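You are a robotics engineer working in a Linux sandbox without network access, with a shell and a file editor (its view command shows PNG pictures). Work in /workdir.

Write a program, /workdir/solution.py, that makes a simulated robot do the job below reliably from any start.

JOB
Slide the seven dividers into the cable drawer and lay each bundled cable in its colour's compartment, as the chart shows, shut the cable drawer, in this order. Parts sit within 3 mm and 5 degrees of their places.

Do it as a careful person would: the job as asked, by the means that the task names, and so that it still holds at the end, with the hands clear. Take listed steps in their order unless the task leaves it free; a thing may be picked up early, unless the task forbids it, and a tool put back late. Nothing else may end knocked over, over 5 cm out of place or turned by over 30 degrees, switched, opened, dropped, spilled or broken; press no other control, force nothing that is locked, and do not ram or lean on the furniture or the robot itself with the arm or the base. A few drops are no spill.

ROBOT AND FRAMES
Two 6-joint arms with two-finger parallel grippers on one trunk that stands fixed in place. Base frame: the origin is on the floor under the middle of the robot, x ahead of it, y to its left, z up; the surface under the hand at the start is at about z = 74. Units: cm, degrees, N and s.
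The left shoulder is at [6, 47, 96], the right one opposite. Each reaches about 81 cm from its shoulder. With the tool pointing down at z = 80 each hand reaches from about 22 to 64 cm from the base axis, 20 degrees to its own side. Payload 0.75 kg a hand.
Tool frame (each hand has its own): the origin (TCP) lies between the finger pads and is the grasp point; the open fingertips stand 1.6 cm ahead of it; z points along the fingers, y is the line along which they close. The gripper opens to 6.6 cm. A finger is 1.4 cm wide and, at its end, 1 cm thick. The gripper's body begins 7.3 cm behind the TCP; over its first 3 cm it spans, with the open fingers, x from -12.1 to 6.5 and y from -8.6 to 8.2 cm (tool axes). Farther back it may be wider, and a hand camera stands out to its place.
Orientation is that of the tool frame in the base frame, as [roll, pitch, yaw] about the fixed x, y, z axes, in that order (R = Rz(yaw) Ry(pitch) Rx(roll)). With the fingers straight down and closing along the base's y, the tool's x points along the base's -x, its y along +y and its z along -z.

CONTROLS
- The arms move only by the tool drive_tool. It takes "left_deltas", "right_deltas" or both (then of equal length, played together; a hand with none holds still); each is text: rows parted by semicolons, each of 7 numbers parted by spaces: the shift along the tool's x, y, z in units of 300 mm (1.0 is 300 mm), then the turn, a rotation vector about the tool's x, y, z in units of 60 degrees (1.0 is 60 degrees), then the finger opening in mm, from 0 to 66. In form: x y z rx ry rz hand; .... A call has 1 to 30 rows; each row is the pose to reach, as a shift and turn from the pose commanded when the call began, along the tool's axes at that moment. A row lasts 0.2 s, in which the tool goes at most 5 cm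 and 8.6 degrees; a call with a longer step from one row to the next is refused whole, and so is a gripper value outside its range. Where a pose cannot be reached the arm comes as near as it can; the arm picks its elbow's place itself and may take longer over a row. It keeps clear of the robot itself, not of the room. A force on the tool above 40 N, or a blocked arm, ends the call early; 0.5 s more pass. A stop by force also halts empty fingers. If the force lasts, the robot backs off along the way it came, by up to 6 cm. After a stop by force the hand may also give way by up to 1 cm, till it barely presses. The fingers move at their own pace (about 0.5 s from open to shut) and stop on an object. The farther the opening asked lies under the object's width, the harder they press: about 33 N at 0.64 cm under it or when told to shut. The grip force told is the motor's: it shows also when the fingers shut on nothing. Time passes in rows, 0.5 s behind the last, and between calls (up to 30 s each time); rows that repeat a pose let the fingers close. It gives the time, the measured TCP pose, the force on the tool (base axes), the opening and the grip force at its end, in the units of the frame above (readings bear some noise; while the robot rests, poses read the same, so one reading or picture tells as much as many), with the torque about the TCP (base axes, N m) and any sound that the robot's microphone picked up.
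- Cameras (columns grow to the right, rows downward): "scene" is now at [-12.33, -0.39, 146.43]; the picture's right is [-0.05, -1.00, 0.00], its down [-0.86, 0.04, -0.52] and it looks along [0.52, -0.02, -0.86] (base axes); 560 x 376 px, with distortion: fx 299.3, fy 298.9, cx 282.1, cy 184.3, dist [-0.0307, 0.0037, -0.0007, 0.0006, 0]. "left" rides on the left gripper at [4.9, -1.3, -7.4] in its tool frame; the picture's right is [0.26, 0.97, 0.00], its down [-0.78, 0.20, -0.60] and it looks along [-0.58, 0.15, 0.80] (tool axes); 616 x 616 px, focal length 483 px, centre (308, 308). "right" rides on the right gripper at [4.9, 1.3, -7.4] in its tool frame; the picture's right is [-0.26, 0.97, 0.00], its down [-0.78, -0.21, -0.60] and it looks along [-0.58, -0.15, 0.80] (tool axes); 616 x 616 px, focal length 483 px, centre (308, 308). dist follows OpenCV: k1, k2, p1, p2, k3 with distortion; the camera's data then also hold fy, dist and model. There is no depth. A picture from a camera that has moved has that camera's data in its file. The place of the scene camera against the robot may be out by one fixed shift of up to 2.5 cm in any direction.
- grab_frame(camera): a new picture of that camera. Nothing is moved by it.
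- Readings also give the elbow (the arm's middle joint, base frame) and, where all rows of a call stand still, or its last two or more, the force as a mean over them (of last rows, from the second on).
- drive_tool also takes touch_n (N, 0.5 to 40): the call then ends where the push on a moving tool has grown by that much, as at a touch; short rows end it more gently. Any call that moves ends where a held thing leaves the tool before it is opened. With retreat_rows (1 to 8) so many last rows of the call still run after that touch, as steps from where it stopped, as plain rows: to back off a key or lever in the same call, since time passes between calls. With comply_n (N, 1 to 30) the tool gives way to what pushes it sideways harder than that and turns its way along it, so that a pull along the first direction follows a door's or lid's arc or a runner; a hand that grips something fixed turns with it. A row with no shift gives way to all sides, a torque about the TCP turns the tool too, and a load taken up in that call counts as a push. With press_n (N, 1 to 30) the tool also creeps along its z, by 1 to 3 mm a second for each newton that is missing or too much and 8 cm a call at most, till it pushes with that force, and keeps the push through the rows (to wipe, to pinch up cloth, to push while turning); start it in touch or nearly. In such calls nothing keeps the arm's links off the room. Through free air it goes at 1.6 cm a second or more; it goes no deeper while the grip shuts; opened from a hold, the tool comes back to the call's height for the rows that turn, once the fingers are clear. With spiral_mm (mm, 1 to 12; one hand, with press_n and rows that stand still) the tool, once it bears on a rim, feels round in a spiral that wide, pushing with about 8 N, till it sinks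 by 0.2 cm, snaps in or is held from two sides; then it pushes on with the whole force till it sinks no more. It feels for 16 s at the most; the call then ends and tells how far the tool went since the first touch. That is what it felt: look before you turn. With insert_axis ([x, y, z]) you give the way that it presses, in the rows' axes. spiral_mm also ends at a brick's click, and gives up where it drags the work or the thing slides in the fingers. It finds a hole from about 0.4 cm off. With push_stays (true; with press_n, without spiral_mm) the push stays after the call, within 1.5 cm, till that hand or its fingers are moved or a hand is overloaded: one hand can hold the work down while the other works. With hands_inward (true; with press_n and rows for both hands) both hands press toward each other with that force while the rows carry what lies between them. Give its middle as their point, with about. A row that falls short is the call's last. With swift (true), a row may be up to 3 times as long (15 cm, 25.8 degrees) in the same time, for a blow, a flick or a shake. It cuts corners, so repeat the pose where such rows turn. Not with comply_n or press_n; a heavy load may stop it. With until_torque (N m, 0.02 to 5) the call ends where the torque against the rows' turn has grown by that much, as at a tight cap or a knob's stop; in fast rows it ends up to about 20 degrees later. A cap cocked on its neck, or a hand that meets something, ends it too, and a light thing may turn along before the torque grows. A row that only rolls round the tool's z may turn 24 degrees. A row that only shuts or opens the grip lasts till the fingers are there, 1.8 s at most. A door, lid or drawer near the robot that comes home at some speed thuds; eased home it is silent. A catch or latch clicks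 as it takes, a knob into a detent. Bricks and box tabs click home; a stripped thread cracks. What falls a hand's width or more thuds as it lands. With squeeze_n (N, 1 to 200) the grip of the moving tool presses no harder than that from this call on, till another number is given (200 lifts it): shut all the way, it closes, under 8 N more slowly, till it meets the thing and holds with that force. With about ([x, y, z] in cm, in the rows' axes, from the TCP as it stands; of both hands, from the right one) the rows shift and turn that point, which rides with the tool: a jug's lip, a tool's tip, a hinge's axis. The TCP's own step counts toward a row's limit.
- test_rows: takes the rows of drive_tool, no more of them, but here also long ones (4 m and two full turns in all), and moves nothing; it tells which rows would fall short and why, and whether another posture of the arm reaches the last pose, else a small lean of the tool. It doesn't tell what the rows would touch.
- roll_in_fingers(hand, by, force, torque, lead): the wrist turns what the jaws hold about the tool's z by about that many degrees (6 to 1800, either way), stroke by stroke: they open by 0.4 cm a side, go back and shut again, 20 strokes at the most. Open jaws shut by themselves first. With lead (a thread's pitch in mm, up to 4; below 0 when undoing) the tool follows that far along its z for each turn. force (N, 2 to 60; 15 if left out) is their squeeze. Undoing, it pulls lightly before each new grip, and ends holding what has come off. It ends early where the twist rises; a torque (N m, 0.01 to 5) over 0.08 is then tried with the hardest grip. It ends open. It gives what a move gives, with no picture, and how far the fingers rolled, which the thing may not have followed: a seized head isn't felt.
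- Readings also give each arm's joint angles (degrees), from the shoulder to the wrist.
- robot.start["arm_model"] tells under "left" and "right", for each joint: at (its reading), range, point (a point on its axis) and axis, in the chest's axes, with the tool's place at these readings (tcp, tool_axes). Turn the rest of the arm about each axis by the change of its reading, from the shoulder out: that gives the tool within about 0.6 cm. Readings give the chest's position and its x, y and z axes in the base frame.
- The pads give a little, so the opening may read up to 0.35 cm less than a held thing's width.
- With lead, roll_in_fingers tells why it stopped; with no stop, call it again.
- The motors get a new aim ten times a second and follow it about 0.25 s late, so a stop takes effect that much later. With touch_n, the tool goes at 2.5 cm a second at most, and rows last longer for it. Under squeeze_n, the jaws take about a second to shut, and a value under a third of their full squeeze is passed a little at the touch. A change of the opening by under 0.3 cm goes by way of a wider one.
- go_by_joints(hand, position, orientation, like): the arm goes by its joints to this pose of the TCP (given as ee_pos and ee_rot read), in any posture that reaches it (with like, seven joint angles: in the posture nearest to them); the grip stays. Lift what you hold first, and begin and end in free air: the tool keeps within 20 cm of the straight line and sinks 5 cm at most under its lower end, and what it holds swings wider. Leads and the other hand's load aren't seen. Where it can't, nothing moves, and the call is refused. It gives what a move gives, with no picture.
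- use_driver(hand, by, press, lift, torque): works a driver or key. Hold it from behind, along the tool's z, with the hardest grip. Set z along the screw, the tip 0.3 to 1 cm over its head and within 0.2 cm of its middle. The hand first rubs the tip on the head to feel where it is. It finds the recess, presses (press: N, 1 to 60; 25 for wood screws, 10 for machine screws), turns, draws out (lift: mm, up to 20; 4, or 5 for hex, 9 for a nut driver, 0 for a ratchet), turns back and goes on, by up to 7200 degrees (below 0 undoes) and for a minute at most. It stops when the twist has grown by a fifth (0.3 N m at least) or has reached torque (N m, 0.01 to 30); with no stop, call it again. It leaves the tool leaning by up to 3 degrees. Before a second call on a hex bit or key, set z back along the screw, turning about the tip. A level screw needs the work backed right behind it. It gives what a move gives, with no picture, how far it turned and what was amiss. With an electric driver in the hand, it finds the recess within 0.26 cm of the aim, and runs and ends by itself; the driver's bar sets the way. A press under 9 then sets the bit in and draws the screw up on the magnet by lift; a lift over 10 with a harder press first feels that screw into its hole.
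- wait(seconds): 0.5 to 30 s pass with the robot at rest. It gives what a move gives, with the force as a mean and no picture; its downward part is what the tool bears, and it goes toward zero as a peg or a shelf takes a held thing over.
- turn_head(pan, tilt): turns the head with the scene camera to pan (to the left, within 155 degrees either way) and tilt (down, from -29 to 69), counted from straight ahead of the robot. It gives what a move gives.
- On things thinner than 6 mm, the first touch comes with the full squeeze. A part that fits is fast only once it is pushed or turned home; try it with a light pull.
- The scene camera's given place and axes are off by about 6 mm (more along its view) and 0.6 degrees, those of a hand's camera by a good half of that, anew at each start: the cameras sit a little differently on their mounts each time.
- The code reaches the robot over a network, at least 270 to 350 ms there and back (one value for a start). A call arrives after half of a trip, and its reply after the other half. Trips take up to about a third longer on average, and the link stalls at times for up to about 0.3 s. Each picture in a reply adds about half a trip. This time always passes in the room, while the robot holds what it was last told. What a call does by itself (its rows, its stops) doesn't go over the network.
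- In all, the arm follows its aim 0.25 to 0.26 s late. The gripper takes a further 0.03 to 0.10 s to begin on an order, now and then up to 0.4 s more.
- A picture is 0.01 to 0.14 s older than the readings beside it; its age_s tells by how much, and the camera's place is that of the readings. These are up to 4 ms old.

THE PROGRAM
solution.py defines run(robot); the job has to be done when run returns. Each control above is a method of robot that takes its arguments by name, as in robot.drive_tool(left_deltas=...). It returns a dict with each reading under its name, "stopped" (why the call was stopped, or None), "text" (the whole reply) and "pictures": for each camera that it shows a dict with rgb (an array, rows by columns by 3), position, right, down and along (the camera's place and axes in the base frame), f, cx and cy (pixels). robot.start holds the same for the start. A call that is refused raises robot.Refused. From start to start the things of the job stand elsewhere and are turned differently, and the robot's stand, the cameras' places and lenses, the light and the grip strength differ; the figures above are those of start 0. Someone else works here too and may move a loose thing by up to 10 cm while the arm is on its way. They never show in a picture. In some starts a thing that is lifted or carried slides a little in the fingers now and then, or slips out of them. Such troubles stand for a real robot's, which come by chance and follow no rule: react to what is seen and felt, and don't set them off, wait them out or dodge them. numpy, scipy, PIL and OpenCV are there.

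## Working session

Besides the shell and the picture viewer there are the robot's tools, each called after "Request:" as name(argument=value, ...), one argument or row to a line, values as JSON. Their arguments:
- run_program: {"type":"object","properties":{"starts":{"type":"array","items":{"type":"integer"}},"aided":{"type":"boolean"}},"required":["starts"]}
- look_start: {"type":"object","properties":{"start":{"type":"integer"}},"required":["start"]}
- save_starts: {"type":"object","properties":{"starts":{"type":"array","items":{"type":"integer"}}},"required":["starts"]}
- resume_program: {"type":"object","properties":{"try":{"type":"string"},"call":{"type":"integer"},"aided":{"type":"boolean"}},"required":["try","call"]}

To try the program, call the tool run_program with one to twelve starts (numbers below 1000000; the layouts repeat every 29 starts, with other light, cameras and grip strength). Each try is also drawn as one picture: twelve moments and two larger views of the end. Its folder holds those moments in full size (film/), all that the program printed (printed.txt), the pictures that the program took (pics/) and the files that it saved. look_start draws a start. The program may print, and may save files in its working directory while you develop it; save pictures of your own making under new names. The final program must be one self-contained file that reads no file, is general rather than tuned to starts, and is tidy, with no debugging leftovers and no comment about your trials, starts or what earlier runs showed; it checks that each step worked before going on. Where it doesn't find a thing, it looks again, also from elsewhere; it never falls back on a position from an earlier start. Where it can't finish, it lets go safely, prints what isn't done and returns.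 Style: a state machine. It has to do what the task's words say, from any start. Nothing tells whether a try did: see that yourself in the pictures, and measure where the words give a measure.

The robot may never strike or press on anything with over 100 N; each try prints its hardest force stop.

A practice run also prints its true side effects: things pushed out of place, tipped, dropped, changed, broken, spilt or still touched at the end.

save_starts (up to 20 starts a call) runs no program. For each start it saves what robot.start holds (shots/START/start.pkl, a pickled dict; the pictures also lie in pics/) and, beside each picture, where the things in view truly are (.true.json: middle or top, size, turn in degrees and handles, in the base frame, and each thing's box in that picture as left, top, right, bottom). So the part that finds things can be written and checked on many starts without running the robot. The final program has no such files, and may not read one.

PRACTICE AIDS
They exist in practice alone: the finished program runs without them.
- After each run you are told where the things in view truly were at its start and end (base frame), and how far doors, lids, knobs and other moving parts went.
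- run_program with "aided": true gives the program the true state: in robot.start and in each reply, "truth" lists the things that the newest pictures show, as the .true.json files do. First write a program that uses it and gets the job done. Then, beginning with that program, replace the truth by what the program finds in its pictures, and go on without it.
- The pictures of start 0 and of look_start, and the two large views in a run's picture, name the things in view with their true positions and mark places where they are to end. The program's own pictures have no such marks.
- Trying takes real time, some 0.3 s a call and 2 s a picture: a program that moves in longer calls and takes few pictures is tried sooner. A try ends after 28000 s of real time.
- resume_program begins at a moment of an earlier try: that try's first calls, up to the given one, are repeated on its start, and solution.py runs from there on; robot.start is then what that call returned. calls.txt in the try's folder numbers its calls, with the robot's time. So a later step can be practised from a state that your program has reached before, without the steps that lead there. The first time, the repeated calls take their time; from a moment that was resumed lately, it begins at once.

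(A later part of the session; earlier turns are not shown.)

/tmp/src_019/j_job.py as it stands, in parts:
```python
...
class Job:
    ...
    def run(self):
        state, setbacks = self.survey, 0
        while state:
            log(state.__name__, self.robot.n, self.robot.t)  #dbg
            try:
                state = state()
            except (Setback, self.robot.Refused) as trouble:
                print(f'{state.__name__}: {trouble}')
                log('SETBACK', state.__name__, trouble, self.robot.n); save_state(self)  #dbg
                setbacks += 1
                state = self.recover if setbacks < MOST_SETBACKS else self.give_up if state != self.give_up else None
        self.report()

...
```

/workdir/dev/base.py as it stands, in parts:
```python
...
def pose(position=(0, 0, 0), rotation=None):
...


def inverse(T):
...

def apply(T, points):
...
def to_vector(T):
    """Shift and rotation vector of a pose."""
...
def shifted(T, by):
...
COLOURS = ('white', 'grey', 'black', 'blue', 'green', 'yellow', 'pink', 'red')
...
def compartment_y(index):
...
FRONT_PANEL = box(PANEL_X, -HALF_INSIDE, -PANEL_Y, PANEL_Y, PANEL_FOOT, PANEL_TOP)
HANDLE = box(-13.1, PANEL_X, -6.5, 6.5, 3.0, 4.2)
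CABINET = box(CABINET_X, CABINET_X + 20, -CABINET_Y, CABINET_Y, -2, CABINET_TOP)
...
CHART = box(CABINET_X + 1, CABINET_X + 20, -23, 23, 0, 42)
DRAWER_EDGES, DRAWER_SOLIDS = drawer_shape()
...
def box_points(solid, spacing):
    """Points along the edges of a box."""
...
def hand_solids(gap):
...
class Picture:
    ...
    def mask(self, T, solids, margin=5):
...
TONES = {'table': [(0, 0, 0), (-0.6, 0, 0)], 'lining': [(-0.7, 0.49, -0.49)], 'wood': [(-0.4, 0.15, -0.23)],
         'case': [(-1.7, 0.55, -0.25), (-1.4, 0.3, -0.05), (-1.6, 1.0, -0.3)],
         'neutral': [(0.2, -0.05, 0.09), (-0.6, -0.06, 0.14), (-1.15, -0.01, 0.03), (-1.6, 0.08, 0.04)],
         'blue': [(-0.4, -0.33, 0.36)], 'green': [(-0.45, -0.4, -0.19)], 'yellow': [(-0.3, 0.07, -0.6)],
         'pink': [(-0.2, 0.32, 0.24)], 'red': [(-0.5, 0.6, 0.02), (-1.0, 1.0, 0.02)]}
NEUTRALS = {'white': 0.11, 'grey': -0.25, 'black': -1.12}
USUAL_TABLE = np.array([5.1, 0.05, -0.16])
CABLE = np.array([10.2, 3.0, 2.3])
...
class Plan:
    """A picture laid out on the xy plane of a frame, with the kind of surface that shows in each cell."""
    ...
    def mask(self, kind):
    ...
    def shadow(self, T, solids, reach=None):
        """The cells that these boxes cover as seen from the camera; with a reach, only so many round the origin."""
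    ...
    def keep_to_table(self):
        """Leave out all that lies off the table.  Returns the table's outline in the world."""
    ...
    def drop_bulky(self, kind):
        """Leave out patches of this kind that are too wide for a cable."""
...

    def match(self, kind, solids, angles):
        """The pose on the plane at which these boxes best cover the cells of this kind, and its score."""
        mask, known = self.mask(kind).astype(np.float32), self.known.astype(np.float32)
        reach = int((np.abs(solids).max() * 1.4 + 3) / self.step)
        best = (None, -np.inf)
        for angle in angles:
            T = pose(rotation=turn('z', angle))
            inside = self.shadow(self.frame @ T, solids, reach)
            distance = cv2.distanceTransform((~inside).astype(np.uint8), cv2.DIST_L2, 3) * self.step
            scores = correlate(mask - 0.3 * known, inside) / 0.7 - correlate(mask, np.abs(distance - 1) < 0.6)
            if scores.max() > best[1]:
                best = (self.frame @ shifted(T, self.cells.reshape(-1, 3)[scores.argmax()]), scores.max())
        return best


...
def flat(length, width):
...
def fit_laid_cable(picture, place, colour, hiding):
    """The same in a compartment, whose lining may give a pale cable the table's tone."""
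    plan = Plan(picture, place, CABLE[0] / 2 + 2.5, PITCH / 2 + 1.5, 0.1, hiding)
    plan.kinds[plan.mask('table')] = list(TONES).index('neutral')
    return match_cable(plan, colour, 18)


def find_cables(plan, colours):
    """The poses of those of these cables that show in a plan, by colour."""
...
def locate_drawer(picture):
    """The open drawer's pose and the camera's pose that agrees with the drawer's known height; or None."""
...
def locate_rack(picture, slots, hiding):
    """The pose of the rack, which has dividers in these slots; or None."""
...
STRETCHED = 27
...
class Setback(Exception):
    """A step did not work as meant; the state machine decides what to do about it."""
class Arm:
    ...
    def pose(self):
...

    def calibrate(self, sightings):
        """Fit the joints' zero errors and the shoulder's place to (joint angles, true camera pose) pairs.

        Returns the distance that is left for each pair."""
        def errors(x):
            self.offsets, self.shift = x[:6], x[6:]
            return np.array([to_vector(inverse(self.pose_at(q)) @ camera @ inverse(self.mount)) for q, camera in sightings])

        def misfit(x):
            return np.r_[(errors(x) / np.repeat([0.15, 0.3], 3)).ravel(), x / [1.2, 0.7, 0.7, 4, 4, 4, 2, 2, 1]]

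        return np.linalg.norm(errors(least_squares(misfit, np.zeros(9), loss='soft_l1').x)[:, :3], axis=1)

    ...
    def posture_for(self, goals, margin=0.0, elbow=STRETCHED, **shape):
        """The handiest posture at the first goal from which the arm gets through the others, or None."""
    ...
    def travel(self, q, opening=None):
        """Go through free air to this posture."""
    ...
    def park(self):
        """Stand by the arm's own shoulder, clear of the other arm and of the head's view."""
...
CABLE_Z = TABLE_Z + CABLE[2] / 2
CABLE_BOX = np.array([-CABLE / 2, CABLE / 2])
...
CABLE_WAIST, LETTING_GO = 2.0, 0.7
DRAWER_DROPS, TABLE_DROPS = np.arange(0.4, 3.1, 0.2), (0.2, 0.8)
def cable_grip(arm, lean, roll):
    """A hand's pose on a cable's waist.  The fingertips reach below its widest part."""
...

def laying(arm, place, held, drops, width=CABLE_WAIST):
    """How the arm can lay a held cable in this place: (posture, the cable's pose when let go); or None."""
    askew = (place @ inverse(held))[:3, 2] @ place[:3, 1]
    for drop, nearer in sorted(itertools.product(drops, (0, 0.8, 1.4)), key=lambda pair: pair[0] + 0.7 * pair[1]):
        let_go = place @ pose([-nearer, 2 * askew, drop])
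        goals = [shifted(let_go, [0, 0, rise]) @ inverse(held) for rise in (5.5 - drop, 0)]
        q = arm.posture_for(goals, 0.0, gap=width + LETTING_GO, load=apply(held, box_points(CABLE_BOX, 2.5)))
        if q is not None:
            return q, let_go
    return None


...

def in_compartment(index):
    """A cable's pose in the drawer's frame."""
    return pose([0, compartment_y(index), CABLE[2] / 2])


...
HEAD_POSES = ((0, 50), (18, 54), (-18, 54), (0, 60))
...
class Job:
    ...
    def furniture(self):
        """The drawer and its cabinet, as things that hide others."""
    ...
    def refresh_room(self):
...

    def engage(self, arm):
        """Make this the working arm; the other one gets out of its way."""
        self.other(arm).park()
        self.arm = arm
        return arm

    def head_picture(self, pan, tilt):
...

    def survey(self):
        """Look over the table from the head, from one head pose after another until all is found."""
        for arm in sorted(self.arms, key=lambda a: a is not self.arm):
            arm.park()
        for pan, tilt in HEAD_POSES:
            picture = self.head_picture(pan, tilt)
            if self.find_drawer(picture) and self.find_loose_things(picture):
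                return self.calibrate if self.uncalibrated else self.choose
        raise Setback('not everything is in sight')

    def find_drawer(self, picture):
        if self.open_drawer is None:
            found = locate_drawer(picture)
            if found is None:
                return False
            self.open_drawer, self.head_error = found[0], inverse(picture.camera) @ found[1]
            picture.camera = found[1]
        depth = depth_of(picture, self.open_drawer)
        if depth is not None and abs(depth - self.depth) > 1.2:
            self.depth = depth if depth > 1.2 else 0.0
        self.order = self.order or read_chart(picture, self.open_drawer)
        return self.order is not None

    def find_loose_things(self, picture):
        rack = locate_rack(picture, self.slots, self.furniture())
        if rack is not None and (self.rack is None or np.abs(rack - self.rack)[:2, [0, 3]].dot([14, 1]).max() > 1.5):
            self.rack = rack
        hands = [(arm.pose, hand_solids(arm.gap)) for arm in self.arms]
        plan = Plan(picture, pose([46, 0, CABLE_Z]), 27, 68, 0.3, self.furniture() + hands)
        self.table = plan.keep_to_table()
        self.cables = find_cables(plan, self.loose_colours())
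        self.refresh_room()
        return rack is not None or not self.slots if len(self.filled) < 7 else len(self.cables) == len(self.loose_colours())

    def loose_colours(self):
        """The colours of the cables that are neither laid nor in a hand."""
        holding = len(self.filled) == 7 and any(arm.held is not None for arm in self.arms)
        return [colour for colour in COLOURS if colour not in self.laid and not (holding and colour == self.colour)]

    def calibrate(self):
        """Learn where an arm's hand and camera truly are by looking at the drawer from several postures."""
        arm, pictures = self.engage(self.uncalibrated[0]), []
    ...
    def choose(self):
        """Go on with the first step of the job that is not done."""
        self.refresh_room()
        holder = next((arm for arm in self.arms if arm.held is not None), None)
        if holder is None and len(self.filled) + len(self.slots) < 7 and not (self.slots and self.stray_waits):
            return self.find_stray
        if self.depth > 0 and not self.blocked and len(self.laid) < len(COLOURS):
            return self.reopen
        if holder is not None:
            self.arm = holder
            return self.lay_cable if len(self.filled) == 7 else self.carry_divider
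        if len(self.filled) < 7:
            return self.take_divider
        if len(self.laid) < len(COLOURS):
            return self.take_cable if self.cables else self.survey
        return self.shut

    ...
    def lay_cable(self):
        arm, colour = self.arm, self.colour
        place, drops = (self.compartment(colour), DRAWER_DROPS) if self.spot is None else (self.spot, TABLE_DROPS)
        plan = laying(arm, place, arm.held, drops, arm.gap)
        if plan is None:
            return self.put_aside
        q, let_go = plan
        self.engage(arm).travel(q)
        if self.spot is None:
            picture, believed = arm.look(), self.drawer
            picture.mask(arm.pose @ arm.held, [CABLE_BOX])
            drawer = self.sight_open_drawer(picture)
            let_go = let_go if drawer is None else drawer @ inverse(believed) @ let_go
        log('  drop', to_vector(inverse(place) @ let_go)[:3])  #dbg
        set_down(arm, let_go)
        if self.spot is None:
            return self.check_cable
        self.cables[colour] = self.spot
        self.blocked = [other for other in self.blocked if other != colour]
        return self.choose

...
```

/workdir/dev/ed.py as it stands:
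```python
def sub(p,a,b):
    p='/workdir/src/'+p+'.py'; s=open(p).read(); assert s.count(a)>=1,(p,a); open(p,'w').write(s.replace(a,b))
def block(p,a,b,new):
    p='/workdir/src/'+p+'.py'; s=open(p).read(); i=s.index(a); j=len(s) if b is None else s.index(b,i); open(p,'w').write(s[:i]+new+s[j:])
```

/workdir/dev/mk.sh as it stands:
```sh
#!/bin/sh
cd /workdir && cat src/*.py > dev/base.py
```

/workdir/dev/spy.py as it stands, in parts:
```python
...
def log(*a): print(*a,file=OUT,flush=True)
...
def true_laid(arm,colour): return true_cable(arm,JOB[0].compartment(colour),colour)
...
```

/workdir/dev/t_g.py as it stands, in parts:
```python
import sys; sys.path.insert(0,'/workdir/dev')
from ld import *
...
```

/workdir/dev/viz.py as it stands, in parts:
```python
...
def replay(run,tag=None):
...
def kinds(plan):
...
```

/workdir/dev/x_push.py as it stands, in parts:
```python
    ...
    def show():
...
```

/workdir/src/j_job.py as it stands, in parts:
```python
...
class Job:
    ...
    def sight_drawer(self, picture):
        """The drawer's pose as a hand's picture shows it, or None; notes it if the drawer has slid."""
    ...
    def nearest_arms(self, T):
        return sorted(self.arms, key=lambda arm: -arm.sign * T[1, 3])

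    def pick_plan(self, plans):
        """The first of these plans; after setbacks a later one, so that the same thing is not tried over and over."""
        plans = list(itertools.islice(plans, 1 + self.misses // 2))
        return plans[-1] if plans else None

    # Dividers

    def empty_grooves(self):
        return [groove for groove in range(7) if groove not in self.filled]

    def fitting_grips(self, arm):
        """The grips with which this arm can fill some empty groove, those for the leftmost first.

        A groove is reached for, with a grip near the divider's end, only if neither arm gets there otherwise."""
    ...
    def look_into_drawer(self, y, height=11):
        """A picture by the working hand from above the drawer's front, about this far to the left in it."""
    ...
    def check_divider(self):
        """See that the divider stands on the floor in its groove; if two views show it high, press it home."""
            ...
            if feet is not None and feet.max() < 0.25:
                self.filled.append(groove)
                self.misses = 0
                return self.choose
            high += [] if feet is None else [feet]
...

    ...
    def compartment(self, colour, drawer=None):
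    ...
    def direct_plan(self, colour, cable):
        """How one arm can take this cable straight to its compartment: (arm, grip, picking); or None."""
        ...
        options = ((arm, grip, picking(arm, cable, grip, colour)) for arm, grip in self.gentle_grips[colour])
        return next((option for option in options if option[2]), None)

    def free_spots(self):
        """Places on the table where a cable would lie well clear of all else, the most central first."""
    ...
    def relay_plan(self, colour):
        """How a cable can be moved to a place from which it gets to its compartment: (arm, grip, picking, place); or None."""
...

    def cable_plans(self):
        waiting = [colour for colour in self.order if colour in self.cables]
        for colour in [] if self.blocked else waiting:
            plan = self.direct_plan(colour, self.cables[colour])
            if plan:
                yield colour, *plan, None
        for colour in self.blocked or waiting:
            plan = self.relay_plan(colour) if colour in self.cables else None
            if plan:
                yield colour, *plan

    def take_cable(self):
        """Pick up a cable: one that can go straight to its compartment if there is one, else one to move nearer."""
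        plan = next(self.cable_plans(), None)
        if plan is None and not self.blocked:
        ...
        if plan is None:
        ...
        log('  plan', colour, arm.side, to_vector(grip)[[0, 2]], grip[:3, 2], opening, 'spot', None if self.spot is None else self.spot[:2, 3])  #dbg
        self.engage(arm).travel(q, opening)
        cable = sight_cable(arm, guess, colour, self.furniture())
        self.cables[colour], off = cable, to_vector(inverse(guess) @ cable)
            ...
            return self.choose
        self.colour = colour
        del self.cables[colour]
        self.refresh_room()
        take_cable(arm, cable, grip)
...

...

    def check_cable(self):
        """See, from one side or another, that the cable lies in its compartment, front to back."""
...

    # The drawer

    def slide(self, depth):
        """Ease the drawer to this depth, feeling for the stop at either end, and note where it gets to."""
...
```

```bash
cd /workdir && cat > dev/t_bk.py <<'E'
import sys; sys.path.insert(0,'/workdir/dev')
from fake import *
import os
def variants(p,furn):
    out=[]
    for v in range(3):
        plan=Plan(p,pose([46,0,CABLE_Z]),27,68,0.3,furn); plan.keep_to_table(); plan.drop_bulky('neutral')
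        N=list(TONES).index('neutral'); light=plan.tones[...,0]
        if v==1:
            core=(plan.mask('neutral')&(light<-0.75)).astype(np.uint8); near=cv2.dilate(core,np.ones((7,7),np.uint8))>0
            plan.kinds[near&plan.mask('table')&(light<-0.35)]=N
        if v==2:
            around=cv2.morphologyEx(light.astype(np.float32),cv2.MORPH_CLOSE,cv2.getStructuringElement(cv2.MORPH_ELLIPSE,(15,15)))
            plan.kinds[plan.mask('table')&(around-light>0.35)]=N
        res=[]
        for k in range(6):
            T,score=plan.match('neutral',flat(9.6,2.1),range(0,180,6))
            inside,near,around=(plan.shadow(T,flat(9+rim,1.4+rim)) for rim in (0,3,6)); plan.kinds[near]=-1
            l=[plan.tones[around&plan.mask(kind),0]-TONES[kind][0][0] for kind in ('table','lining')]
            sh=np.median(plan.tones[inside,0])-np.median(np.concatenate(l+[[0]]))
            if sh<-0.5 and score>0.1: res.append(f'({T[0,3]:.0f},{T[1,3]:.0f}) {score:.2f}/{sh:.2f}')
        out.append(' '.join(res))
    return out
runs=sorted(glob.glob('runs/02[459]*')+glob.glob('runs/030*'))
for r in runs[int(sys.argv[1])::2]:
    run=r[5:]; pics=[a[0] for t,a,k in replay(run,'scene')]
    f=locate_drawer(pics[0]); pics[0].camera=f[1]; D=f[0]; furn=[(D,DRAWER_SOLIDS+[HANDLE]),(D,[CABINET,CHART])]
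    for p in pics[:1]+(pics[-4:] if '103' in run else []):
        print(run[:3],run[9:],' | '.join(variants(p,furn)),flush=True)
E
(python3 dev/t_bk.py 0 > /tmp/a0 & python3 dev/t_bk.py 1 > /tmp/a1; wait); cat /tmp/a0 /tmp/a1
```

```text
024 11 (48,43) 0.77/-1.16 | (48,44) 0.80/-1.12 | (48,44) 0.84/-1.14
024 20 (47,40) 0.73/-1.19 | (46,40) 0.65/-1.19 | (46,40) 0.76/-1.19
024 25 (48,27) 0.54/-1.09 | (48,27) 0.88/-1.10 | (48,27) 0.87/-1.10 (68,59) 0.22/-0.53 (58,59) 0.11/-0.51
025 0 (32,40) 0.80/-1.24 | (32,40) 0.79/-1.23 | (32,40) 0.90/-1.24 (57,62) 0.12/-0.58
025 24 (44,36) 0.56/-1.08 | (44,36) 0.91/-1.08 (53,18) 0.10/-1.24 | (44,36) 0.86/-1.09
029 1 (38,33) 0.63/-1.11 (50,66) 0.51/-0.72 (68,59) 0.18/-0.80 | (38,33) 0.88/-1.11 (66,58) 0.61/-0.73 (50,65) 0.53/-0.77 (54,62) 0.55/-0.85 | (38,33) 0.87/-1.11 (50,66) 0.50/-0.72 (66,58) 0.30/-0.73
029 24 (44,36) 0.60/-1.13 | (44,36) 0.91/-1.11 | (44,36) 0.87/-1.11
030 103 (36,30) 0.48/-1.08 | (36,30) 0.84/-1.09 | (36,30) 0.83/-1.09
030 103 (35,0) 0.21/-0.90 | (35,0) 0.76/-0.88 | (35,0) 0.79/-0.88
030 103 (35,0) 0.33/-0.97 (46,68) 0.14/-1.00 | (36,0) 0.77/-0.99 (47,68) 0.44/-1.29 | (36,0) 0.81/-0.99 (47,68) 0.40/-1.29
030 103 (35,0) 0.30/-0.93 | (35,0) 0.77/-0.94 | (35,0) 0.82/-0.94
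030 103 (35,0) 0.28/-0.88 | (36,0) 0.74/-0.90 | (36,0) 0.78/-0.89
030 109 (31,42) 0.66/-1.12 | (31,42) 0.91/-1.10 (66,68) 0.27/-0.57 (46,68) 0.26/-1.22 | (31,42) 0.90/-1.12 (46,68) 0.22/-1.06
030 90 (39,55) 0.58/-1.15 | (38,54) 0.86/-1.17 | (38,54) 0.85/-1.17
030 95 (30,50) 0.69/-1.25 | (31,50) 0.77/-1.23 | (31,50) 0.82/-1.26
024 13 (41,36) 0.50/-1.04 | (41,36) 0.89/-1.03 (72,65) 0.42/-0.79 | (41,36) 0.87/-1.03 (72,66) 0.22/-0.75
024 24 (44,36) 0.56/-1.07 | (44,36) 0.91/-1.06 (54,19) 0.12/-1.46 | (44,36) 0.84/-1.08
024 8 (27,48) 0.58/-1.23 | (28,48) 0.76/-1.24 | (28,48) 0.77/-1.24
025 13 (41,36) 0.42/-0.99 | (40,36) 0.89/-1.01 (71,65) 0.44/-0.81 (58,68) 0.16/-0.60 | (40,36) 0.87/-1.01 (71,65) 0.20/-0.74
025 8 (27,48) 0.52/-1.17 | (28,48) 0.77/-1.18 | (28,48) 0.77/-1.18
029 13 (41,36) 0.41/-0.97 | (40,36) 0.89/-0.98 (72,65) 0.44/-0.76 | (40,36) 0.87/-0.98 (71,65) 0.20/-0.75
029 9 (50,31) 0.57/-1.11 | (50,32) 0.90/-1.11 (45,-21) 0.17/-1.34 (29,-55) 0.12/-0.82 | (50,32) 0.90/-1.10
030 107 (45,41) 0.65/-1.16 | (45,41) 0.66/-1.17 | (45,41) 0.76/-1.17
030 87 (32,39) 0.66/-1.16 | (32,39) 0.86/-1.16 | (32,39) 0.87/-1.16
030 91 (44,38) 0.58/-1.05 | (44,38) 0.87/-1.06 | (44,38) 0.87/-1.06 (72,67) 0.11/-0.62
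030 98 (48,43) 0.68/-1.12 | (48,44) 0.80/-1.10 | (48,44) 0.77/-1.09
```

```bash
cd /workdir && python3 - <<'E'
import sys; sys.path.insert(0,'dev')
from ed import *
sub('f_z_colour','''    def match(self, kind, solids, angles):''','''    def add_dark_strips(self):
        """Count narrow dark patches as neutral: in a blurred picture a black cable takes on the table's hue."""
        light = self.tones[..., 0].astype(np.float32)
        disc = cv2.getStructuringElement(cv2.MORPH_ELLIPSE, (1 + 2 * round(2.1 / self.step),) * 2)
        self.kinds[self.mask('table') & (cv2.morphologyEx(light, cv2.MORPH_BLACKHAT, disc) > 0.35)] = NEUTRAL

    def match(self, kind, solids, angles):''')
sub('f_z_colour',"NEUTRALS = {'white': 0.11, 'grey': -0.25, 'black': -1.12}","NEUTRAL = list(TONES).index('neutral')\nNEUTRALS = {'white': 0.11, 'grey': -0.25, 'black': -1.08}")
sub('f_z_colour',"plan.kinds[plan.mask('table')] = list(TONES).index('neutral')","plan.kinds[plan.mask('table')] = NEUTRAL")
sub('f_z_colour',"""    plan.drop_bulky('neutral')
    for colour in [*colours""","""    plan.drop_bulky('neutral')
    plan.add_dark_strips()
    for colour in [*colours""")
block('i_cables','def laying(','def in_compartment','''def laying(arm, place, held, drops, width=CABLE_WAIST, elbow=STRETCHED + 5):
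    """How the arm can lay a held cable in this place: (posture, the cable's pose when let go, cost); or None."""
    askew = (place @ inverse(held))[:3, 2] @ place[:3, 1]
    for cost, drop, nearer in sorted((drop + 0.7 * nearer, drop, nearer) for drop in drops for nearer in (0, 0.7, 1.4)):
        let_go = place @ pose([-nearer, 2 * askew, drop])
        goals = [shifted(let_go, [0, 0, rise]) @ inverse(held) for rise in (5.5 - drop, 0)]
        q = arm.posture_for(goals, 0.0, elbow, gap=width + LETTING_GO, load=apply(held, box_points(CABLE_BOX, 2.5)))
        if q is not None:
            return q, let_go, cost
    return None


def laying_grips(arms, place):
    """The (arm, grip) pairs that lay a cable here most gently: with the least roll, from the least height."""
    options = []
    for roll in (0, 6, 12):
        for arm, lean in itertools.product(arms, (20, 26, 32, 38, 44, 50)):
            grip = cable_grip(arm, lean, roll)
            if laying(arm, place, inverse(grip), DRAWER_DROPS[-2:-1]):
                options.append((laying(arm, place, inverse(grip), DRAWER_DROPS)[2] + roll / 8, arm, grip))
        least = min((option[0] for option in options), default=np.inf)
        if least < 2:
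            break
    return [option[1:] for option in sorted(options, key=lambda option: option[0]) if option[0] < max(least + 0.5, 1.5)]


''')
sub('j_job','''        plan = laying(arm, place, arm.held, drops, arm.gap)
        if plan is None:
            return self.put_aside
        q, let_go = plan
''','''        plan = laying(arm, place, arm.held, drops, arm.gap) or laying(arm, place, arm.held, drops, arm.gap, STRETCHED - 5)
        if plan is None:
            return self.put_aside
        q, let_go, _ = plan
''')
E
sh dev/mk.sh; (python3 dev/t_pl.py 0 > /tmp/a0 2>&1 & python3 dev/t_pl.py 1 > /tmp/a1 2>&1; wait); sort -n /tmp/a0 /tmp/a1
```

```text
0 bla32:1.4 blu26:1.2 gre20:1.0 pin20:1.0 >gre gre20:1.0 >yel yel20:1.0 >red red20:1.0 push >whi pull whi20:1.0 shut 30
1 gre32:1.4 blu20:1.0 pin20:1.0 >whi whi26:1.2 >bla bla20:1.0 >yel yel20:1.0 >red red20:1.0 push >gre pull gre20:1.0 shut 30
2 bla32:1.4 blu26:1.2 yel20:1.0 >whi whi20:1.0 >gre gre20:1.0 >gre gre20:1.0 >pin pin20:1.0 >red red20:1.0 shut 17
3 whi20:1.0 bla20:1.0 blu20:1.0 gre38:1.6 >gre gre20:1.0 >yel yel50r:3.0 >pin pin32:1.4 >red red20:1.0 shut 16
4 blu26:1.2 gre26:1.2 pin20:1.0 >whi whi26:1.2 >bla bla44:2.0 >yel yel20:1.0 push >gre >red pull gre44:2.0 >red red20:1.0 shut 28
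5 whi32:1.4 bla20:1.0 blu20:1.0 gre38:1.6 >gre gre20:1.0 >yel yel50r:3.0 >pin pin32:1.4 >red red20:1.0 shut 16
6 whi20:1.0 bla20:1.0 gre38:1.6 >gre gre20:1.0 >blu blu20:1.0 >yel yel50r:3.0 >pin pin32:1.4 push >red pull red20:1.0 shut 19
7 whi20:1.0 bla32:1.4 gre26:1.2 pin20:1.0 >gre gre20:1.0 >yel yel20:1.0 >red red20:1.0 push >blu pull blu26:1.2 shut 20
8 whi20:1.0 bla26:1.2 blu20:1.0 gre38:1.6 >gre gre20:1.0 >yel yel20:1.0 >pin pin20:1.0 >red red20:1.0 shut 16
9 whi20:1.0 bla32:1.4 blu26:1.2 gre20:1.0 >gre gre20:1.0 >yel yel20:1.0 >red red20:1.0 push >pin pull pin20:1.0 shut 21
10 whi20:1.0 gre26:1.2 bla20:1.0 blu20:1.0 gre38:1.6 pin20:1.0 >yel yel20:1.0 >red red20:1.0 shut 16
11 whi20:1.0 gre20:1.0 bla20:1.0 blu20:1.0 gre20:1.0 yel26:1.2 >pin pin32:1.4 >red red20:1.0 shut 15
12 whi38:1.6 blu26:1.2 pin20:1.0 >gre gre44:2.0 >bla bla44:2.0 >gre gre20:1.0 >yel yel20:1.0 >red red20:1.0 shut 22
13 whi26:1.2 blu26:1.2 gre20:1.0 pin20:1.0 >gre gre44:2.0 >bla bla44:2.0 >yel yel20:1.0 >red red20:1.0 shut 23
14 whi20:1.0 gre20:1.0 bla32:1.4 blu26:1.2 pin20:1.0 >gre gre20:1.0 >yel yel20:1.0 >red red20:1.0 shut 16
15 whi20:1.0 gre20:1.0 bla20:1.0 blu20:1.0 gre20:1.0 yel26:1.2 >pin pin32:1.4 >red red20:1.0 shut 15
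16 whi20:1.0 gre20:1.0 bla32:1.4 blu26:1.2 gre32:1.4 yel32:1.4 >red red20:1.0 push >pin pull pin20:1.0 shut 21
17 whi26:1.2 bla32:1.4 blu26:1.2 yel20:1.0 pin20:1.0 >gre gre20:1.0 >gre gre20:1.0 >red red20:1.0 shut 17
18 whi20:1.0 bla32:1.4 blu26:1.2 gre20:1.0 red20:1.0 >gre gre20:1.0 >yel yel20:1.0 >pin pin20:1.0 shut 16
19 whi20:1.0 bla20:1.0 blu20:1.0 gre38:1.6 >gre gre20:1.0 >yel yel20:1.0 >pin pin20:1.0 >red red20:1.0 shut 18
20 whi20:1.0 gre20:1.0 bla20:1.0 blu20:1.0 gre20:1.0 yel44:2.0 >pin pin20:1.0 >red red20:1.0 shut 16
21 bla32:1.4 blu26:1.2 pin20:1.0 >whi whi20:1.0 >gre gre20:1.0 >gre gre20:1.0 >yel yel20:1.0 >red red20:1.0 shut 19
22 whi20:1.0 bla32:1.4 blu26:1.2 pin20:1.0 red20:1.0 >gre gre20:1.0 >yel yel20:1.0 push >gre pull gre20:1.0 shut 21
23 whi20:1.0 gre26:1.2 bla20:1.0 blu20:1.0 >gre gre38:1.6 >yel yel20:1.0 >red red20:1.0 push >pin pull pin20:1.0 shut 20
24 whi20:1.0 gre20:1.0 bla20:1.0 blu20:1.0 gre38:1.6 >yel yel50r:3.0 >red red20:1.0 push >pin pull pin32:1.4 shut 23
25 bla32:1.4 blu26:1.2 red32:1.4 >whi whi20:1.0 >gre gre20:1.0 >gre gre20:1.0 >yel yel20:1.0 >pin pin20:1.0 shut 17
26 whi32:1.4 gre20:1.0 bla20:1.0 blu20:1.0 >gre gre38:1.6 >yel yel20:1.0 >pin pin20:1.0 >red red20:1.0 shut 15
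27 whi26:1.2 blu26:1.2 gre20:1.0 pin20:1.0 >gre gre44:2.0 >bla bla44:2.0 >yel yel20:1.0 >red red20:1.0 shut 19
28 whi26:1.2 blu26:1.2 pin20:1.0 red26:1.2 >gre gre20:1.0 >bla bla32:1.4 >gre gre20:1.0 >yel yel20:1.0 shut 12
```

```bash
cd /workdir && cat src/a_head.py src/b_kin.py; python3 dev/cabs.py 029 030 | cut -c1-200 | grep -E "start|yellow|black|green"
```

```text
"""Fit seven dividers into the cable drawer, sort eight cables into it and shut it.

Lengths are in cm and angles in degrees; poses are 4x4 matrices.  A hand's pose is that of the
point midway between its fingertips, with the tool's axes.
"""
import copy
import itertools
import math

import cv2
import numpy as np
from scipy.optimize import least_squares, linear_sum_assignment
from scipy.spatial.transform import Rotation


# ------------------------------------------------------------------ geometry

def turn(axis, angle):
    c, s = math.cos(math.radians(angle)), math.sin(math.radians(angle))
    return np.array({'x': [[1, 0, 0], [0, c, -s], [0, s, c]],
                     'y': [[c, 0, s], [0, 1, 0], [-s, 0, c]],
                     'z': [[c, -s, 0], [s, c, 0], [0, 0, 1]]}[axis])


def pose(position=(0, 0, 0), rotation=None):
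    T = np.eye(4)
    T[:3, 3] = position
    if rotation is not None:
        T[:3, :3] = rotation
    return T


def inverse(T):
    return pose(-T[:3, :3].T @ T[:3, 3], T[:3, :3].T)


def apply(T, points):
    return np.asarray(points, float) @ T[:3, :3].T + T[:3, 3]


def to_vector(T):
    """Shift and rotation vector of a pose."""
    return np.r_[T[:3, 3], Rotation.from_matrix(T[:3, :3]).as_rotvec(degrees=True)]


def from_vector(v):
    return pose(v[:3], Rotation.from_rotvec(np.array(v[3:]), degrees=True).as_matrix())


def shifted(T, by):
    return pose(by) @ T


def blend(A, B, part):
    return A @ from_vector(part * to_vector(inverse(A) @ B))


def wrap(angle, period=360.0):
    return (angle + period / 2) % period - period / 2


def heading(v):
    return math.degrees(math.atan2(v[1], v[0]))


def level(T, z):
    """The upright pose at height z that lies under this one."""
    return pose([*T[:2, 3], z], turn('z', heading(T[:3, 0])))


def attitude(yaw=0.0, lean=0.0, roll=0.0):
    """Fingers down, then leant so that they point ahead, rolled to the left, and yawed."""
    return turn('z', yaw) @ turn('x', roll) @ turn('y', 180 - lean)


# ------------------------------------------------------------------ kinematics

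UPPER_ARM, FOREARM, WRIST_TO_TCP, TCP_TO_TIP = 30.59, 30.0, 19.97, 1.6
ELBOW_OFFSET = 11.23
SHOULDERS = {'left': np.array([6.0, 47.0, 96.0]), 'right': np.array([6.0, -47.0, 96.0])}
JOINT_SIGNS = {'left': np.array([-1, 1, 1, -1, 1, -1]), 'right': np.ones(6)}
JOINT_LOW = np.array([-172, -100, 14, -172, -102, -172])
JOINT_HIGH = np.array([172, 68.5, 175, 172, 123, 172])


def elbow_and_wrist(side, q):
    waist = turn('z', q[0])
    elbow = SHOULDERS[side] + UPPER_ARM * waist @ turn('y', q[1] + ELBOW_OFFSET)[:, 2]
    return elbow, elbow + FOREARM * waist @ turn('y', q[1] + q[2])[:, 2]


def forward(side, q):
    """The fingertips' pose at these joint angles."""
    R = turn('z', q[0]) @ turn('y', q[1] + q[2]) @ turn('z', q[3]) @ turn('y', q[4]) @ turn('z', q[5])
    return pose(elbow_and_wrist(side, q)[1] + (WRIST_TO_TCP + TCP_TO_TIP) * R[:, 2], R)


def postures(side, T):
    """The joint angles that give this pose, one set for each way of bending the wrist; none if it is too far."""
    w = T[:3, 3] - (WRIST_TO_TCP + TCP_TO_TIP) * T[:3, 2] - SHOULDERS[side]
    d = np.linalg.norm(w)
    if not 5 < d < UPPER_ARM + FOREARM:
        return []
    slope = np.degrees(np.arccos(w[2] / d))
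    upper = slope - np.degrees(np.arccos((UPPER_ARM ** 2 + d * d - FOREARM ** 2) / (2 * UPPER_ARM * d)))
    fore = slope + np.degrees(np.arccos((FOREARM ** 2 + d * d - UPPER_ARM ** 2) / (2 * FOREARM * d)))
    M = (turn('z', heading(w)) @ turn('y', fore)).T @ T[:3, :3]
    arm = [heading(w), upper - ELBOW_OFFSET, fore - upper + ELBOW_OFFSET]
    roll, spin = heading(M[:, 2]), heading([-M[2, 0], M[2, 1]])
    bend = np.degrees(np.arccos(np.clip(M[2, 2], -1, 1)))
    return [np.array(arm + [roll, bend, spin]), np.array(arm + [wrap(roll + 180), -bend, wrap(spin + 180)])]


def in_range(q):
    return (q > JOINT_LOW).all() and (q < JOINT_HIGH).all()


def nearest_posture(side, T, like):
    return min(postures(side, T), key=lambda q: np.abs(q - like).sum(), default=None)


029_start1
  344 black right [0.1 -0. 1.] 0.53 [-0.2 0.1 -0.05 1. 2.4] | z [0.34 0. -0.94] gap 1.94 drop [0. 0. 1.] low [-0.02 0.08 0.01 0.27 0.21 -0.19] 1.9
  375 yellow right [-0.1 0.5 1.] 0.7 [-0.2 0.5 -0.05 0. 2.3] | z [0.34 0. -0.94] gap 1.95 drop [0. 0. 1.] low [0.15 0.16 0.32 0.56 -0.36 -0.29] 1.94
  424 green right [-0.4 0.1 -2.] 0.68 [-0.7 0. -0.05 -2. 2.3] | z [0.34 0. -0.94] gap 2.1 drop [0. 0. 1.] low [-0.05 0.14 0.05 0.16 0.06 0.06] 2.09
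029_start13
  271 green right [-0.1 0.1 -2.] 0.8 [-0.1 0.2 -0.05 -2. 2.3] | z [0.34 0. -0.94] gap 1.96 drop [0. 0. 0.8] low [0.01 0.27 0. 0.34 0.14 0.18] 1.96
  347 black right [-1.7 0.2 4.] 0.42 [-1.8 0.3 -0.05 2. 2.4] | z [0.62 0. -0.79] gap 1.91 drop [-1.4 0. 2.4] low [0.1 0.35 0.2 0.5 0.04 0.64] 1.91
  381 yellow right [0. 0.1 -3.] 0.82 [-0.3 0.2 -0.05 -3. 2.3] | z [0.34 0. -0.94] gap 1.96 drop [0. 0. 0.8] low [-0.02 0.28 0.2 0.49 0.04 -0.09] 1.99
029_start24
  318 black left [0. -0.2 2.] 0.63 None | z [0.34 0. -0.94] gap 1.93 drop [0. 0. 1.] low [0.05 -0.05 0.13 -0.3 0.31 0.42] 1.93
  350 green left [-1.8 0.1 -2.] 0.64 None | z [0.44 0. -0.9] gap 1.95 drop [-1.4 0. 1.2] low [0.01 -0.15 -0.08 0.03 0.16 0.08] 1.95
  384 yellow right [-0.5 -0.5 8.] 0.67 None | z [0.77 0. -0.64] gap 2.37 drop [-1.34 0.07 2.54] low [0.28 -0.53 -0.46 -0.44 0.06 -0.43] 2.11
029_start9
  290 black left [-0.8 0.1 2.] 0.62 [-0.7 -0. -0.05 0. 2.4] | z [0.44 0. -0.9] gap 1.92 drop [-0.8 0. 1.2] low [0.14 -0.13 0.53 -0.09 -0.04 0.08] 1.92
  323 green right [0. -0.1 2.] 0.68 None | z [0.34 0. -0.94] gap 1.92 drop [0. 0. 1.] low [-0.09 0.06 -0.02 -0.11 0.02 0.25] 1.91
  383 yellow right [0.1 0.1 1.] 0.7 None | z [0.34 0. -0.94] gap 1.93 drop [0. 0. 0.8] low [-0.03 0.21 0.05 0.28 0.21 0.11] 1.93
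030_start103
030_start107
  326 black left [0.1 0. 2.] 0.62 [0.2 0. -0.05 1. 2.4] | z [0.34 0. -0.94] gap 1.91 drop [0. 0. 1.] low [0.11 -0.06 0.16 -0.33 -0.07 0.3] 1.91
  358 green left [0.1 0.1 -3.] 0.75 None | z [0.34 0. -0.94] gap 2.0 drop [0. 0. 1.] low [0.14 -0.13 0.25 -0.25 -0.34 0.09] 1.97
  374 yellow left [0.6 0.1 -1.] 0.77 None | z [0.62 0. -0.79] gap 1.94 drop [0. 0. 1.6] low [0.19 -0.14 0.32 -0.2 -0.39 0.] 1.94
030_start109
  279 black left [-0.8 -0.1 2.] 0.63 None | z [0.44 0. -0.9] gap 1.97 drop [-0.8 0. 1.2] low [0.01 -0.17 0.36 -0.45 -0.2 -0.04] 1.97
030_start87
  270 black left [-1.5 0.1 -2.] 0.47 None | z [0.34 0. -0.94] gap 1.93 drop [-1.4 0. 1.] low [0.11 0.04 0.02 -0.05 0. 0.3] 1.92
  305 green right [-0.3 -0.2 3.] 0.69 None | z [0.44 0. -0.9] gap 1.84 drop [-0.04 -0.01 0.38] low [-0.11 0.04 -0. 0.25 0.4 -0.08] 1.82
  381 yellow right [-0.1 -0.2 4.] 0.76 None | z [0.34 0. -0.94] gap 1.94 drop [0. 0. 0.8] low [-0.01 -0.11 0.01 0.14 0.28 -0.13] 1.94
030_start90
  315 black left [0.2 0.2 2.] 0.48 None | z [0.34 0. -0.94] gap 1.9 drop [0. 0. 1.] low [0.28 0.15 0.33 -0.18 -0.22 0.23] 1.9
  347 green left [-0.8 0. 2.] 0.74 None | z [0.53 0. -0.85] gap 1.9 drop [-0.8 0. 1.4] low [0.08 -0.2 0.13 -0.35 0.08 -0.36] 1.9
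  410 yellow right [-1.4 -0.5 -0.] 0.68 None | z [0.77 0. -0.64] gap 2.15 drop [-1.4 0. 2.6] low [0.1 -0.13 0.01 -0.05 0.36 -0.17] 2.09
030_start91
  271 green right [0.6 -0.1 2.] 0.73 [0.7 0. -0.05 2. 2.3] | z [0.53 0. -0.85] gap 1.92 drop [-0.09 0.02 1.35] low [0.06 -0.06 0.18 0.13 -0.21 -0.08] 1.86
  347 black right [-0.9 0. 1.] 0.32 [-1.1 0.1 -0.05 -1. 2.4] | z [0.69 0. -0.72] gap 1.96 drop [-1.53 -0.02 1.66] low [0.16 0. 0.59 0.42 -0.55 0.03] 1.96
  378 yellow right [0.9 -0.1 -1.] 0.79 [0.3 0. -0.05 0. 2.3] | z [0.34 0. -0.94] gap 1.97 drop [0. 0. 0.8] low [0.16 0.04 0.1 0.4 -0.06 -0.32] 1.97
030_start95
  298 black left [0.4 0. -1.] 0.59 None | z [0.34 0. -0.94] gap 1.95 drop [0. 0. 1.] low [0.25 -0. 0.33 -0.33 -0.39 0.1] 1.95
  330 green left [-0.6 -0.1 2.] 0.63 None | z [0.53 0. -0.85] gap 1.88 drop [-0.91 -0.16 1.45] low [0.05 -0.09 0.44 -0.1 -0.05 -0.03] 1.88
  393 yellow right [0.1 0.2 3.] 0.74 None | z [0.34 0. -0.94] gap 1.92 drop [0. 0. 1.] low [0.15 0.31 0.6 0.73 -0.37 0.03] 1.92
030_start98
  348 black left [-0.4 -0.3 2.] 0.63 None | z [0.34 0. -0.94] gap 2.27 drop [0. 0. 1.] low [-0. -0.17 0.13 -0.46 -0.08 0.03] 2.01
  380 green left [0. 0. 2.] 0.78 None | z [0.34 0. -0.94] gap 1.92 drop [0. 0. 1.2] low [0.01 0.11 0.21 0.08 0.04 0.14] 1.91
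  397 yellow left [-1.5 0.2 2.] 0.65 None | z [0.34 0. -0.94] gap 1.92 drop [-1.4 -0. 1.] low [0.11 0.01 0. -0.03 -0.18 0.22] 1.92
```

```bash
cd /workdir && python3 - <<'E'
import sys; sys.path.insert(0,'dev')
from ed import *
block('i_cables','def laying(','def laying_grips','''def laying(arm, place, held, drops, width=CABLE_WAIST, stretches=(0, 1)):
    """How the arm can best lay a held cable in this place: (posture, the cable's pose when let go, cost); or None.

    A plan leaves the last of the arm's stretch for the grip that the hand truly gets."""
    askew = (place @ inverse(held))[:3, 2] @ place[:3, 1]
    options = itertools.product(drops, (0, 0.7, 1.4), stretches)
    for cost, (drop, nearer, stretch) in sorted((np.dot(option, [1, 0.7, 1]), option) for option in options):
        let_go = place @ pose([-nearer, 2 * askew, drop])
        goals = [shifted(let_go, [0, 0, rise]) @ inverse(held) for rise in (5.5 - drop, 0)]
        q = arm.posture_for(goals, 0.0, STRETCHED + 5 - 5 * stretch, gap=width + LETTING_GO,
                            load=apply(held, box_points(CABLE_BOX, 2.5)))
        if q is not None:
            return q, let_go, cost
    return None


''')
sub('j_job',"laying(arm, place, arm.held, drops, arm.gap) or laying(arm, place, arm.held, drops, arm.gap, STRETCHED - 5)","laying(arm, place, arm.held, drops, arm.gap, (0, 1, 2.2))")

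block('j_job','    def survey(self):','    def find_drawer','''    def survey(self):
        """Look over the table from the head, from one head pose after another until all is found."""
        for arm in sorted(self.arms, key=lambda a: a is not self.arm):
            arm.park()
        self.cables = {}
        for pan, tilt in HEAD_POSES:
            picture = self.head_picture(pan, tilt)
            if self.find_drawer(picture) and self.find_loose_things(picture):
                return self.calibrate if self.uncalibrated else self.choose
        if len(self.filled) < 7:
            raise Setback('not everything is in sight')
        return self.choose if self.cables or self.holder() else self.find_cable

''')
block('j_job','    def find_loose_things(','    def calibrate(','''    def find_loose_things(self, picture):
        """Note the rack and the cables that show.  Returns whether all that the next steps need has been found."""
        rack = locate_rack(picture, self.slots, self.furniture())
        if rack is not None and (self.rack is None or np.abs(rack - self.rack)[:2, [0, 3]].dot([14, 1]).max() > 1.5):
            self.rack = rack
        hiding = [(arm.pose, hand_solids(arm.gap)) for arm in self.arms] + [(T, [CABLE_BOX]) for T in self.cables.values()]
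        plan = Plan(picture, pose([46, 0, CABLE_Z]), 27, 68, 0.3, self.furniture() + hiding)
        self.table = plan.keep_to_table()
        self.cables.update(find_cables(plan, self.missing_colours()))
        self.refresh_room()
        return rack is not None or not self.slots if len(self.filled) < 7 else not self.missing_colours()

    def missing_colours(self):
        """The colours of the cables whose place is not known."""
        held = [self.colour] if len(self.filled) == 7 and self.holder() else []
        return [colour for colour in COLOURS if colour not in (*self.laid, *self.cables, *held)]

''')
sub('j_job','''    def engage(self, arm):''','''    def holder(self):
        return next((arm for arm in self.arms if arm.held is not None), None)

    def engage(self, arm):''')
sub('j_job',"holder = next((arm for arm in self.arms if arm.held is not None), None)\n        if holder is None and","holder = self.holder()\n        if holder is None and")
E
grep -n "loose_colours\|misses" src/*.py dev/x_*.py
```

```text
src/j_job.py:28:        self.misses, self.tries, self.stray_waits, self.gentle_grips = 0, 0, False, {}
src/j_job.py:39:                setbacks, self.misses = setbacks + 1, self.misses + 1
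src/j_job.py:204:        plans = list(itertools.islice(plans, 1 + self.misses // 2))
src/j_job.py:255:            if self.misses:
src/j_job.py:408:                self.misses = 0
src/j_job.py:556:                self.misses = 0
```

```bash
cd /workdir && python3 - <<'E'
import sys; sys.path.insert(0,'dev')
from ed import *
sub('a_head','import copy\n','import collections\nimport copy\n')
sub('j_job',"self.misses, self.tries, self.stray_waits, self.gentle_grips = 0, 0, False, {}","self.misses, self.tries, self.stray_waits, self.gentle_grips = collections.Counter(), 0, False, {}")
sub('j_job',"                setbacks, self.misses = setbacks + 1, self.misses + 1\n","                setbacks += 1\n                self.misses[self.colour] += 1\n")
block('j_job','    def pick_plan(','    # Dividers','''    def pick_plan(self, plans, colour=None):
        """The first of these plans; after setbacks a later one, so that the same thing is not tried over and over."""
        plans = list(itertools.islice(plans, 1 + self.misses[colour] // 2))
        return plans[-1] if plans else None

''')
sub('j_job',"""                self.filled.append(groove)
                self.misses = 0
""","""                self.filled.append(groove)
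                self.misses.clear()
""")
sub('j_job',"        return next((option for option in options if option[2]), None)\n\n    def free_spots","        return self.pick_plan((option for option in options if option[2]), colour)\n\n    def free_spots")
block('j_job','    def cable_plans(','    def take_cable(','''    def cable_plans(self):
        """Ways to go on with the cables; one that keeps giving trouble waits for the others."""
        for troublesome in (False, True):
            waiting = [colour for colour in self.order if colour in self.cables and (self.misses[colour] > 2) == troublesome]
            for colour in [] if self.blocked else waiting:
                plan = self.direct_plan(colour, self.cables[colour])
                if plan:
                    yield colour, *plan, None
            for colour in waiting:
                plan = self.relay_plan(colour) if colour in (self.blocked or waiting) else None
                if plan:
                    yield colour, *plan

''')
sub('j_job',"""        self.engage(arm).travel(q, opening)
        cable = sight_cable""","""        self.colour = colour
        self.engage(arm).travel(q, opening)
        cable = sight_cable""")
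sub('j_job',"""            return self.choose
        self.colour = colour
        del self.cables[colour]""","""            return self.choose
        del self.cables[colour]""")
block('j_job','    def check_cable(','    # The drawer\n\n    def slide','''    def shows_laid(self, colour):
        """Whether, from one side or another, this cable shows in its compartment, lying front to back."""
        for offset, height in ((0, 11), (3, 14), (-3, 14)):
            picture = self.look_into_drawer(compartment_y(self.order.index(colour)) + offset, height)
            drawer = self.sight_drawer(picture)
            drawer = self.drawer if drawer is None else drawer
            place = self.compartment(colour, drawer)
            cable, score = fit_laid_cable(picture, place, colour, [(drawer, [FRONT_PANEL])])
            off = to_vector(inverse(place) @ cable)
            log('  CABLE', colour, self.arm.side, off[[0, 1, 5]], round(float(score), 2), 'true', true_laid(self.arm, colour))  #dbg
            if score > 0.2 and abs(off[0]) < 2.6 and abs(off[1]) < 1.6:
                return True
        return False

    def check_cable(self):
        if not self.shows_laid(self.colour):
            raise Setback(f'the {self.colour} cable does not lie in its compartment')
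        self.laid.append(self.colour)
        return self.choose

    def find_cable(self):
        """Look for the cables that do not show on the table in their compartments; go on with the others meanwhile."""
        for colour in self.missing_colours() if self.depth == 0 else ():
            self.engage(self.nearest_arms(self.compartment(colour))[0])
            self.laid += [colour] if self.shows_laid(colour) else []
        if self.missing_colours() and not self.cables and self.depth == 0:
            raise Setback(f'the {self.missing_colours()[0]} cable is nowhere to be seen')
        return self.choose

''')
E
sed -n '/def take_cable(self/,/def put_aside/p' src/j_job.py; sed -n '/def choose/,/def nearest/p' src/j_job.py; python3 dev/cabs.py 029 030 | awk '{print $0}' | grep -oE "^ +[0-9]+ [a-z]+ [a-z]+ \[[^]]*\] [0-9.]+" | awk '{print $2,$NF}' | sort | awk '{a[$1]=a[$1]" "$2} END{for(k in a)print k,a[k]}'
```

```text
    def take_cable(self):
        """Pick up a cable: one that can go straight to its compartment if there is one, else one to move nearer."""
        plan = next(self.cable_plans(), None)
        if plan is None and not self.blocked:
            return self.make_room
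        if plan is None:
            self.blocked = []
            raise Setback('no cable can be reached')
        colour, arm, grip, (q, guess, opening, way), self.spot = plan
        log('  plan', colour, arm.side, to_vector(grip)[[0, 2]], grip[:3, 2], opening, 'spot', None if self.spot is None else self.spot[:2, 3])  #dbg
        self.colour = colour
        self.engage(arm).travel(q, opening)
        cable = sight_cable(arm, guess, colour, self.furniture())
        self.cables[colour], off = cable, to_vector(inverse(guess) @ cable)
        if np.linalg.norm(off[:3]) > 1.3 or abs(off[5]) > 10 or not arm.postures(cable @ grip):
            return self.choose
        del self.cables[colour]
        self.refresh_room()
        take_cable(arm, cable, grip)
        arm.move(*(shifted(cable @ grip, shift) for shift in way), step=1.0)
        return self.lay_cable

    def lay_cable(self):
        arm, colour = self.arm, self.colour
        place, drops = (self.compartment(colour), DRAWER_DROPS) if self.spot is None else (self.spot, TABLE_DROPS)
        plan = laying(arm, place, arm.held, drops, arm.gap, (0, 1, 2.2))
        if plan is None:
            return self.put_aside
        q, let_go, _ = plan
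        self.engage(arm).travel(q)
        if self.spot is None:
            picture, believed = arm.look(), self.drawer
            picture.mask(arm.pose @ arm.held, [CABLE_BOX])
            drawer = self.sight_open_drawer(picture)
            let_go = let_go if drawer is None else drawer @ inverse(believed) @ let_go
        log('  drop', to_vector(inverse(place) @ let_go)[:3])  #dbg
        set_down(arm, let_go)
        if self.spot is None:
            return self.check_cable
        self.cables[colour] = self.spot
        self.blocked = [other for other in self.blocked if other != colour]
        return self.choose

    def put_aside(self):
    def choose(self):
        """Go on with the first step of the job that is not done."""
        self.refresh_room()
        holder = self.holder()
        if holder is None and len(self.filled) + len(self.slots) < 7 and not (self.slots and self.stray_waits):
            return self.find_stray
        if self.depth > 0 and not self.blocked and len(self.laid) < len(COLOURS):
            return self.reopen
        if holder is not None:
            self.arm = holder
            return self.lay_cable if len(self.filled) == 7 else self.carry_divider
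        if len(self.filled) < 7:
            return self.take_divider
        if len(self.laid) < len(COLOURS):
            return self.take_cable if self.cables else self.survey
        return self.shut

    def nearest_arms(self, T):
red  0.26 0.5 0.51 0.52 0.53 0.57 0.57 0.62 0.62 0.67
grey  0.62 0.67 0.78 0.78 0.79 0.79 0.8 0.81 0.82 0.82 0.83
yellow  0.65 0.67 0.68 0.7 0.7 0.74 0.76 0.77 0.79 0.82
white  0.75 0.75 0.76 0.76 0.78 0.79 0.79 0.8 0.8 0.81 0.81 0.84
pink  0.38 0.53 0.54 0.57 0.58 0.64 0.65 0.67 0.68 0.73
black  0.32 0.42 0.47 0.48 0.53 0.59 0.62 0.62 0.63 0.63 0.63
green  0.63 0.64 0.68 0.68 0.69 0.73 0.74 0.75 0.78 0.8
blue  0.48 0.49 0.51 0.52 0.53 0.54 0.59 0.6 0.65 0.66
```

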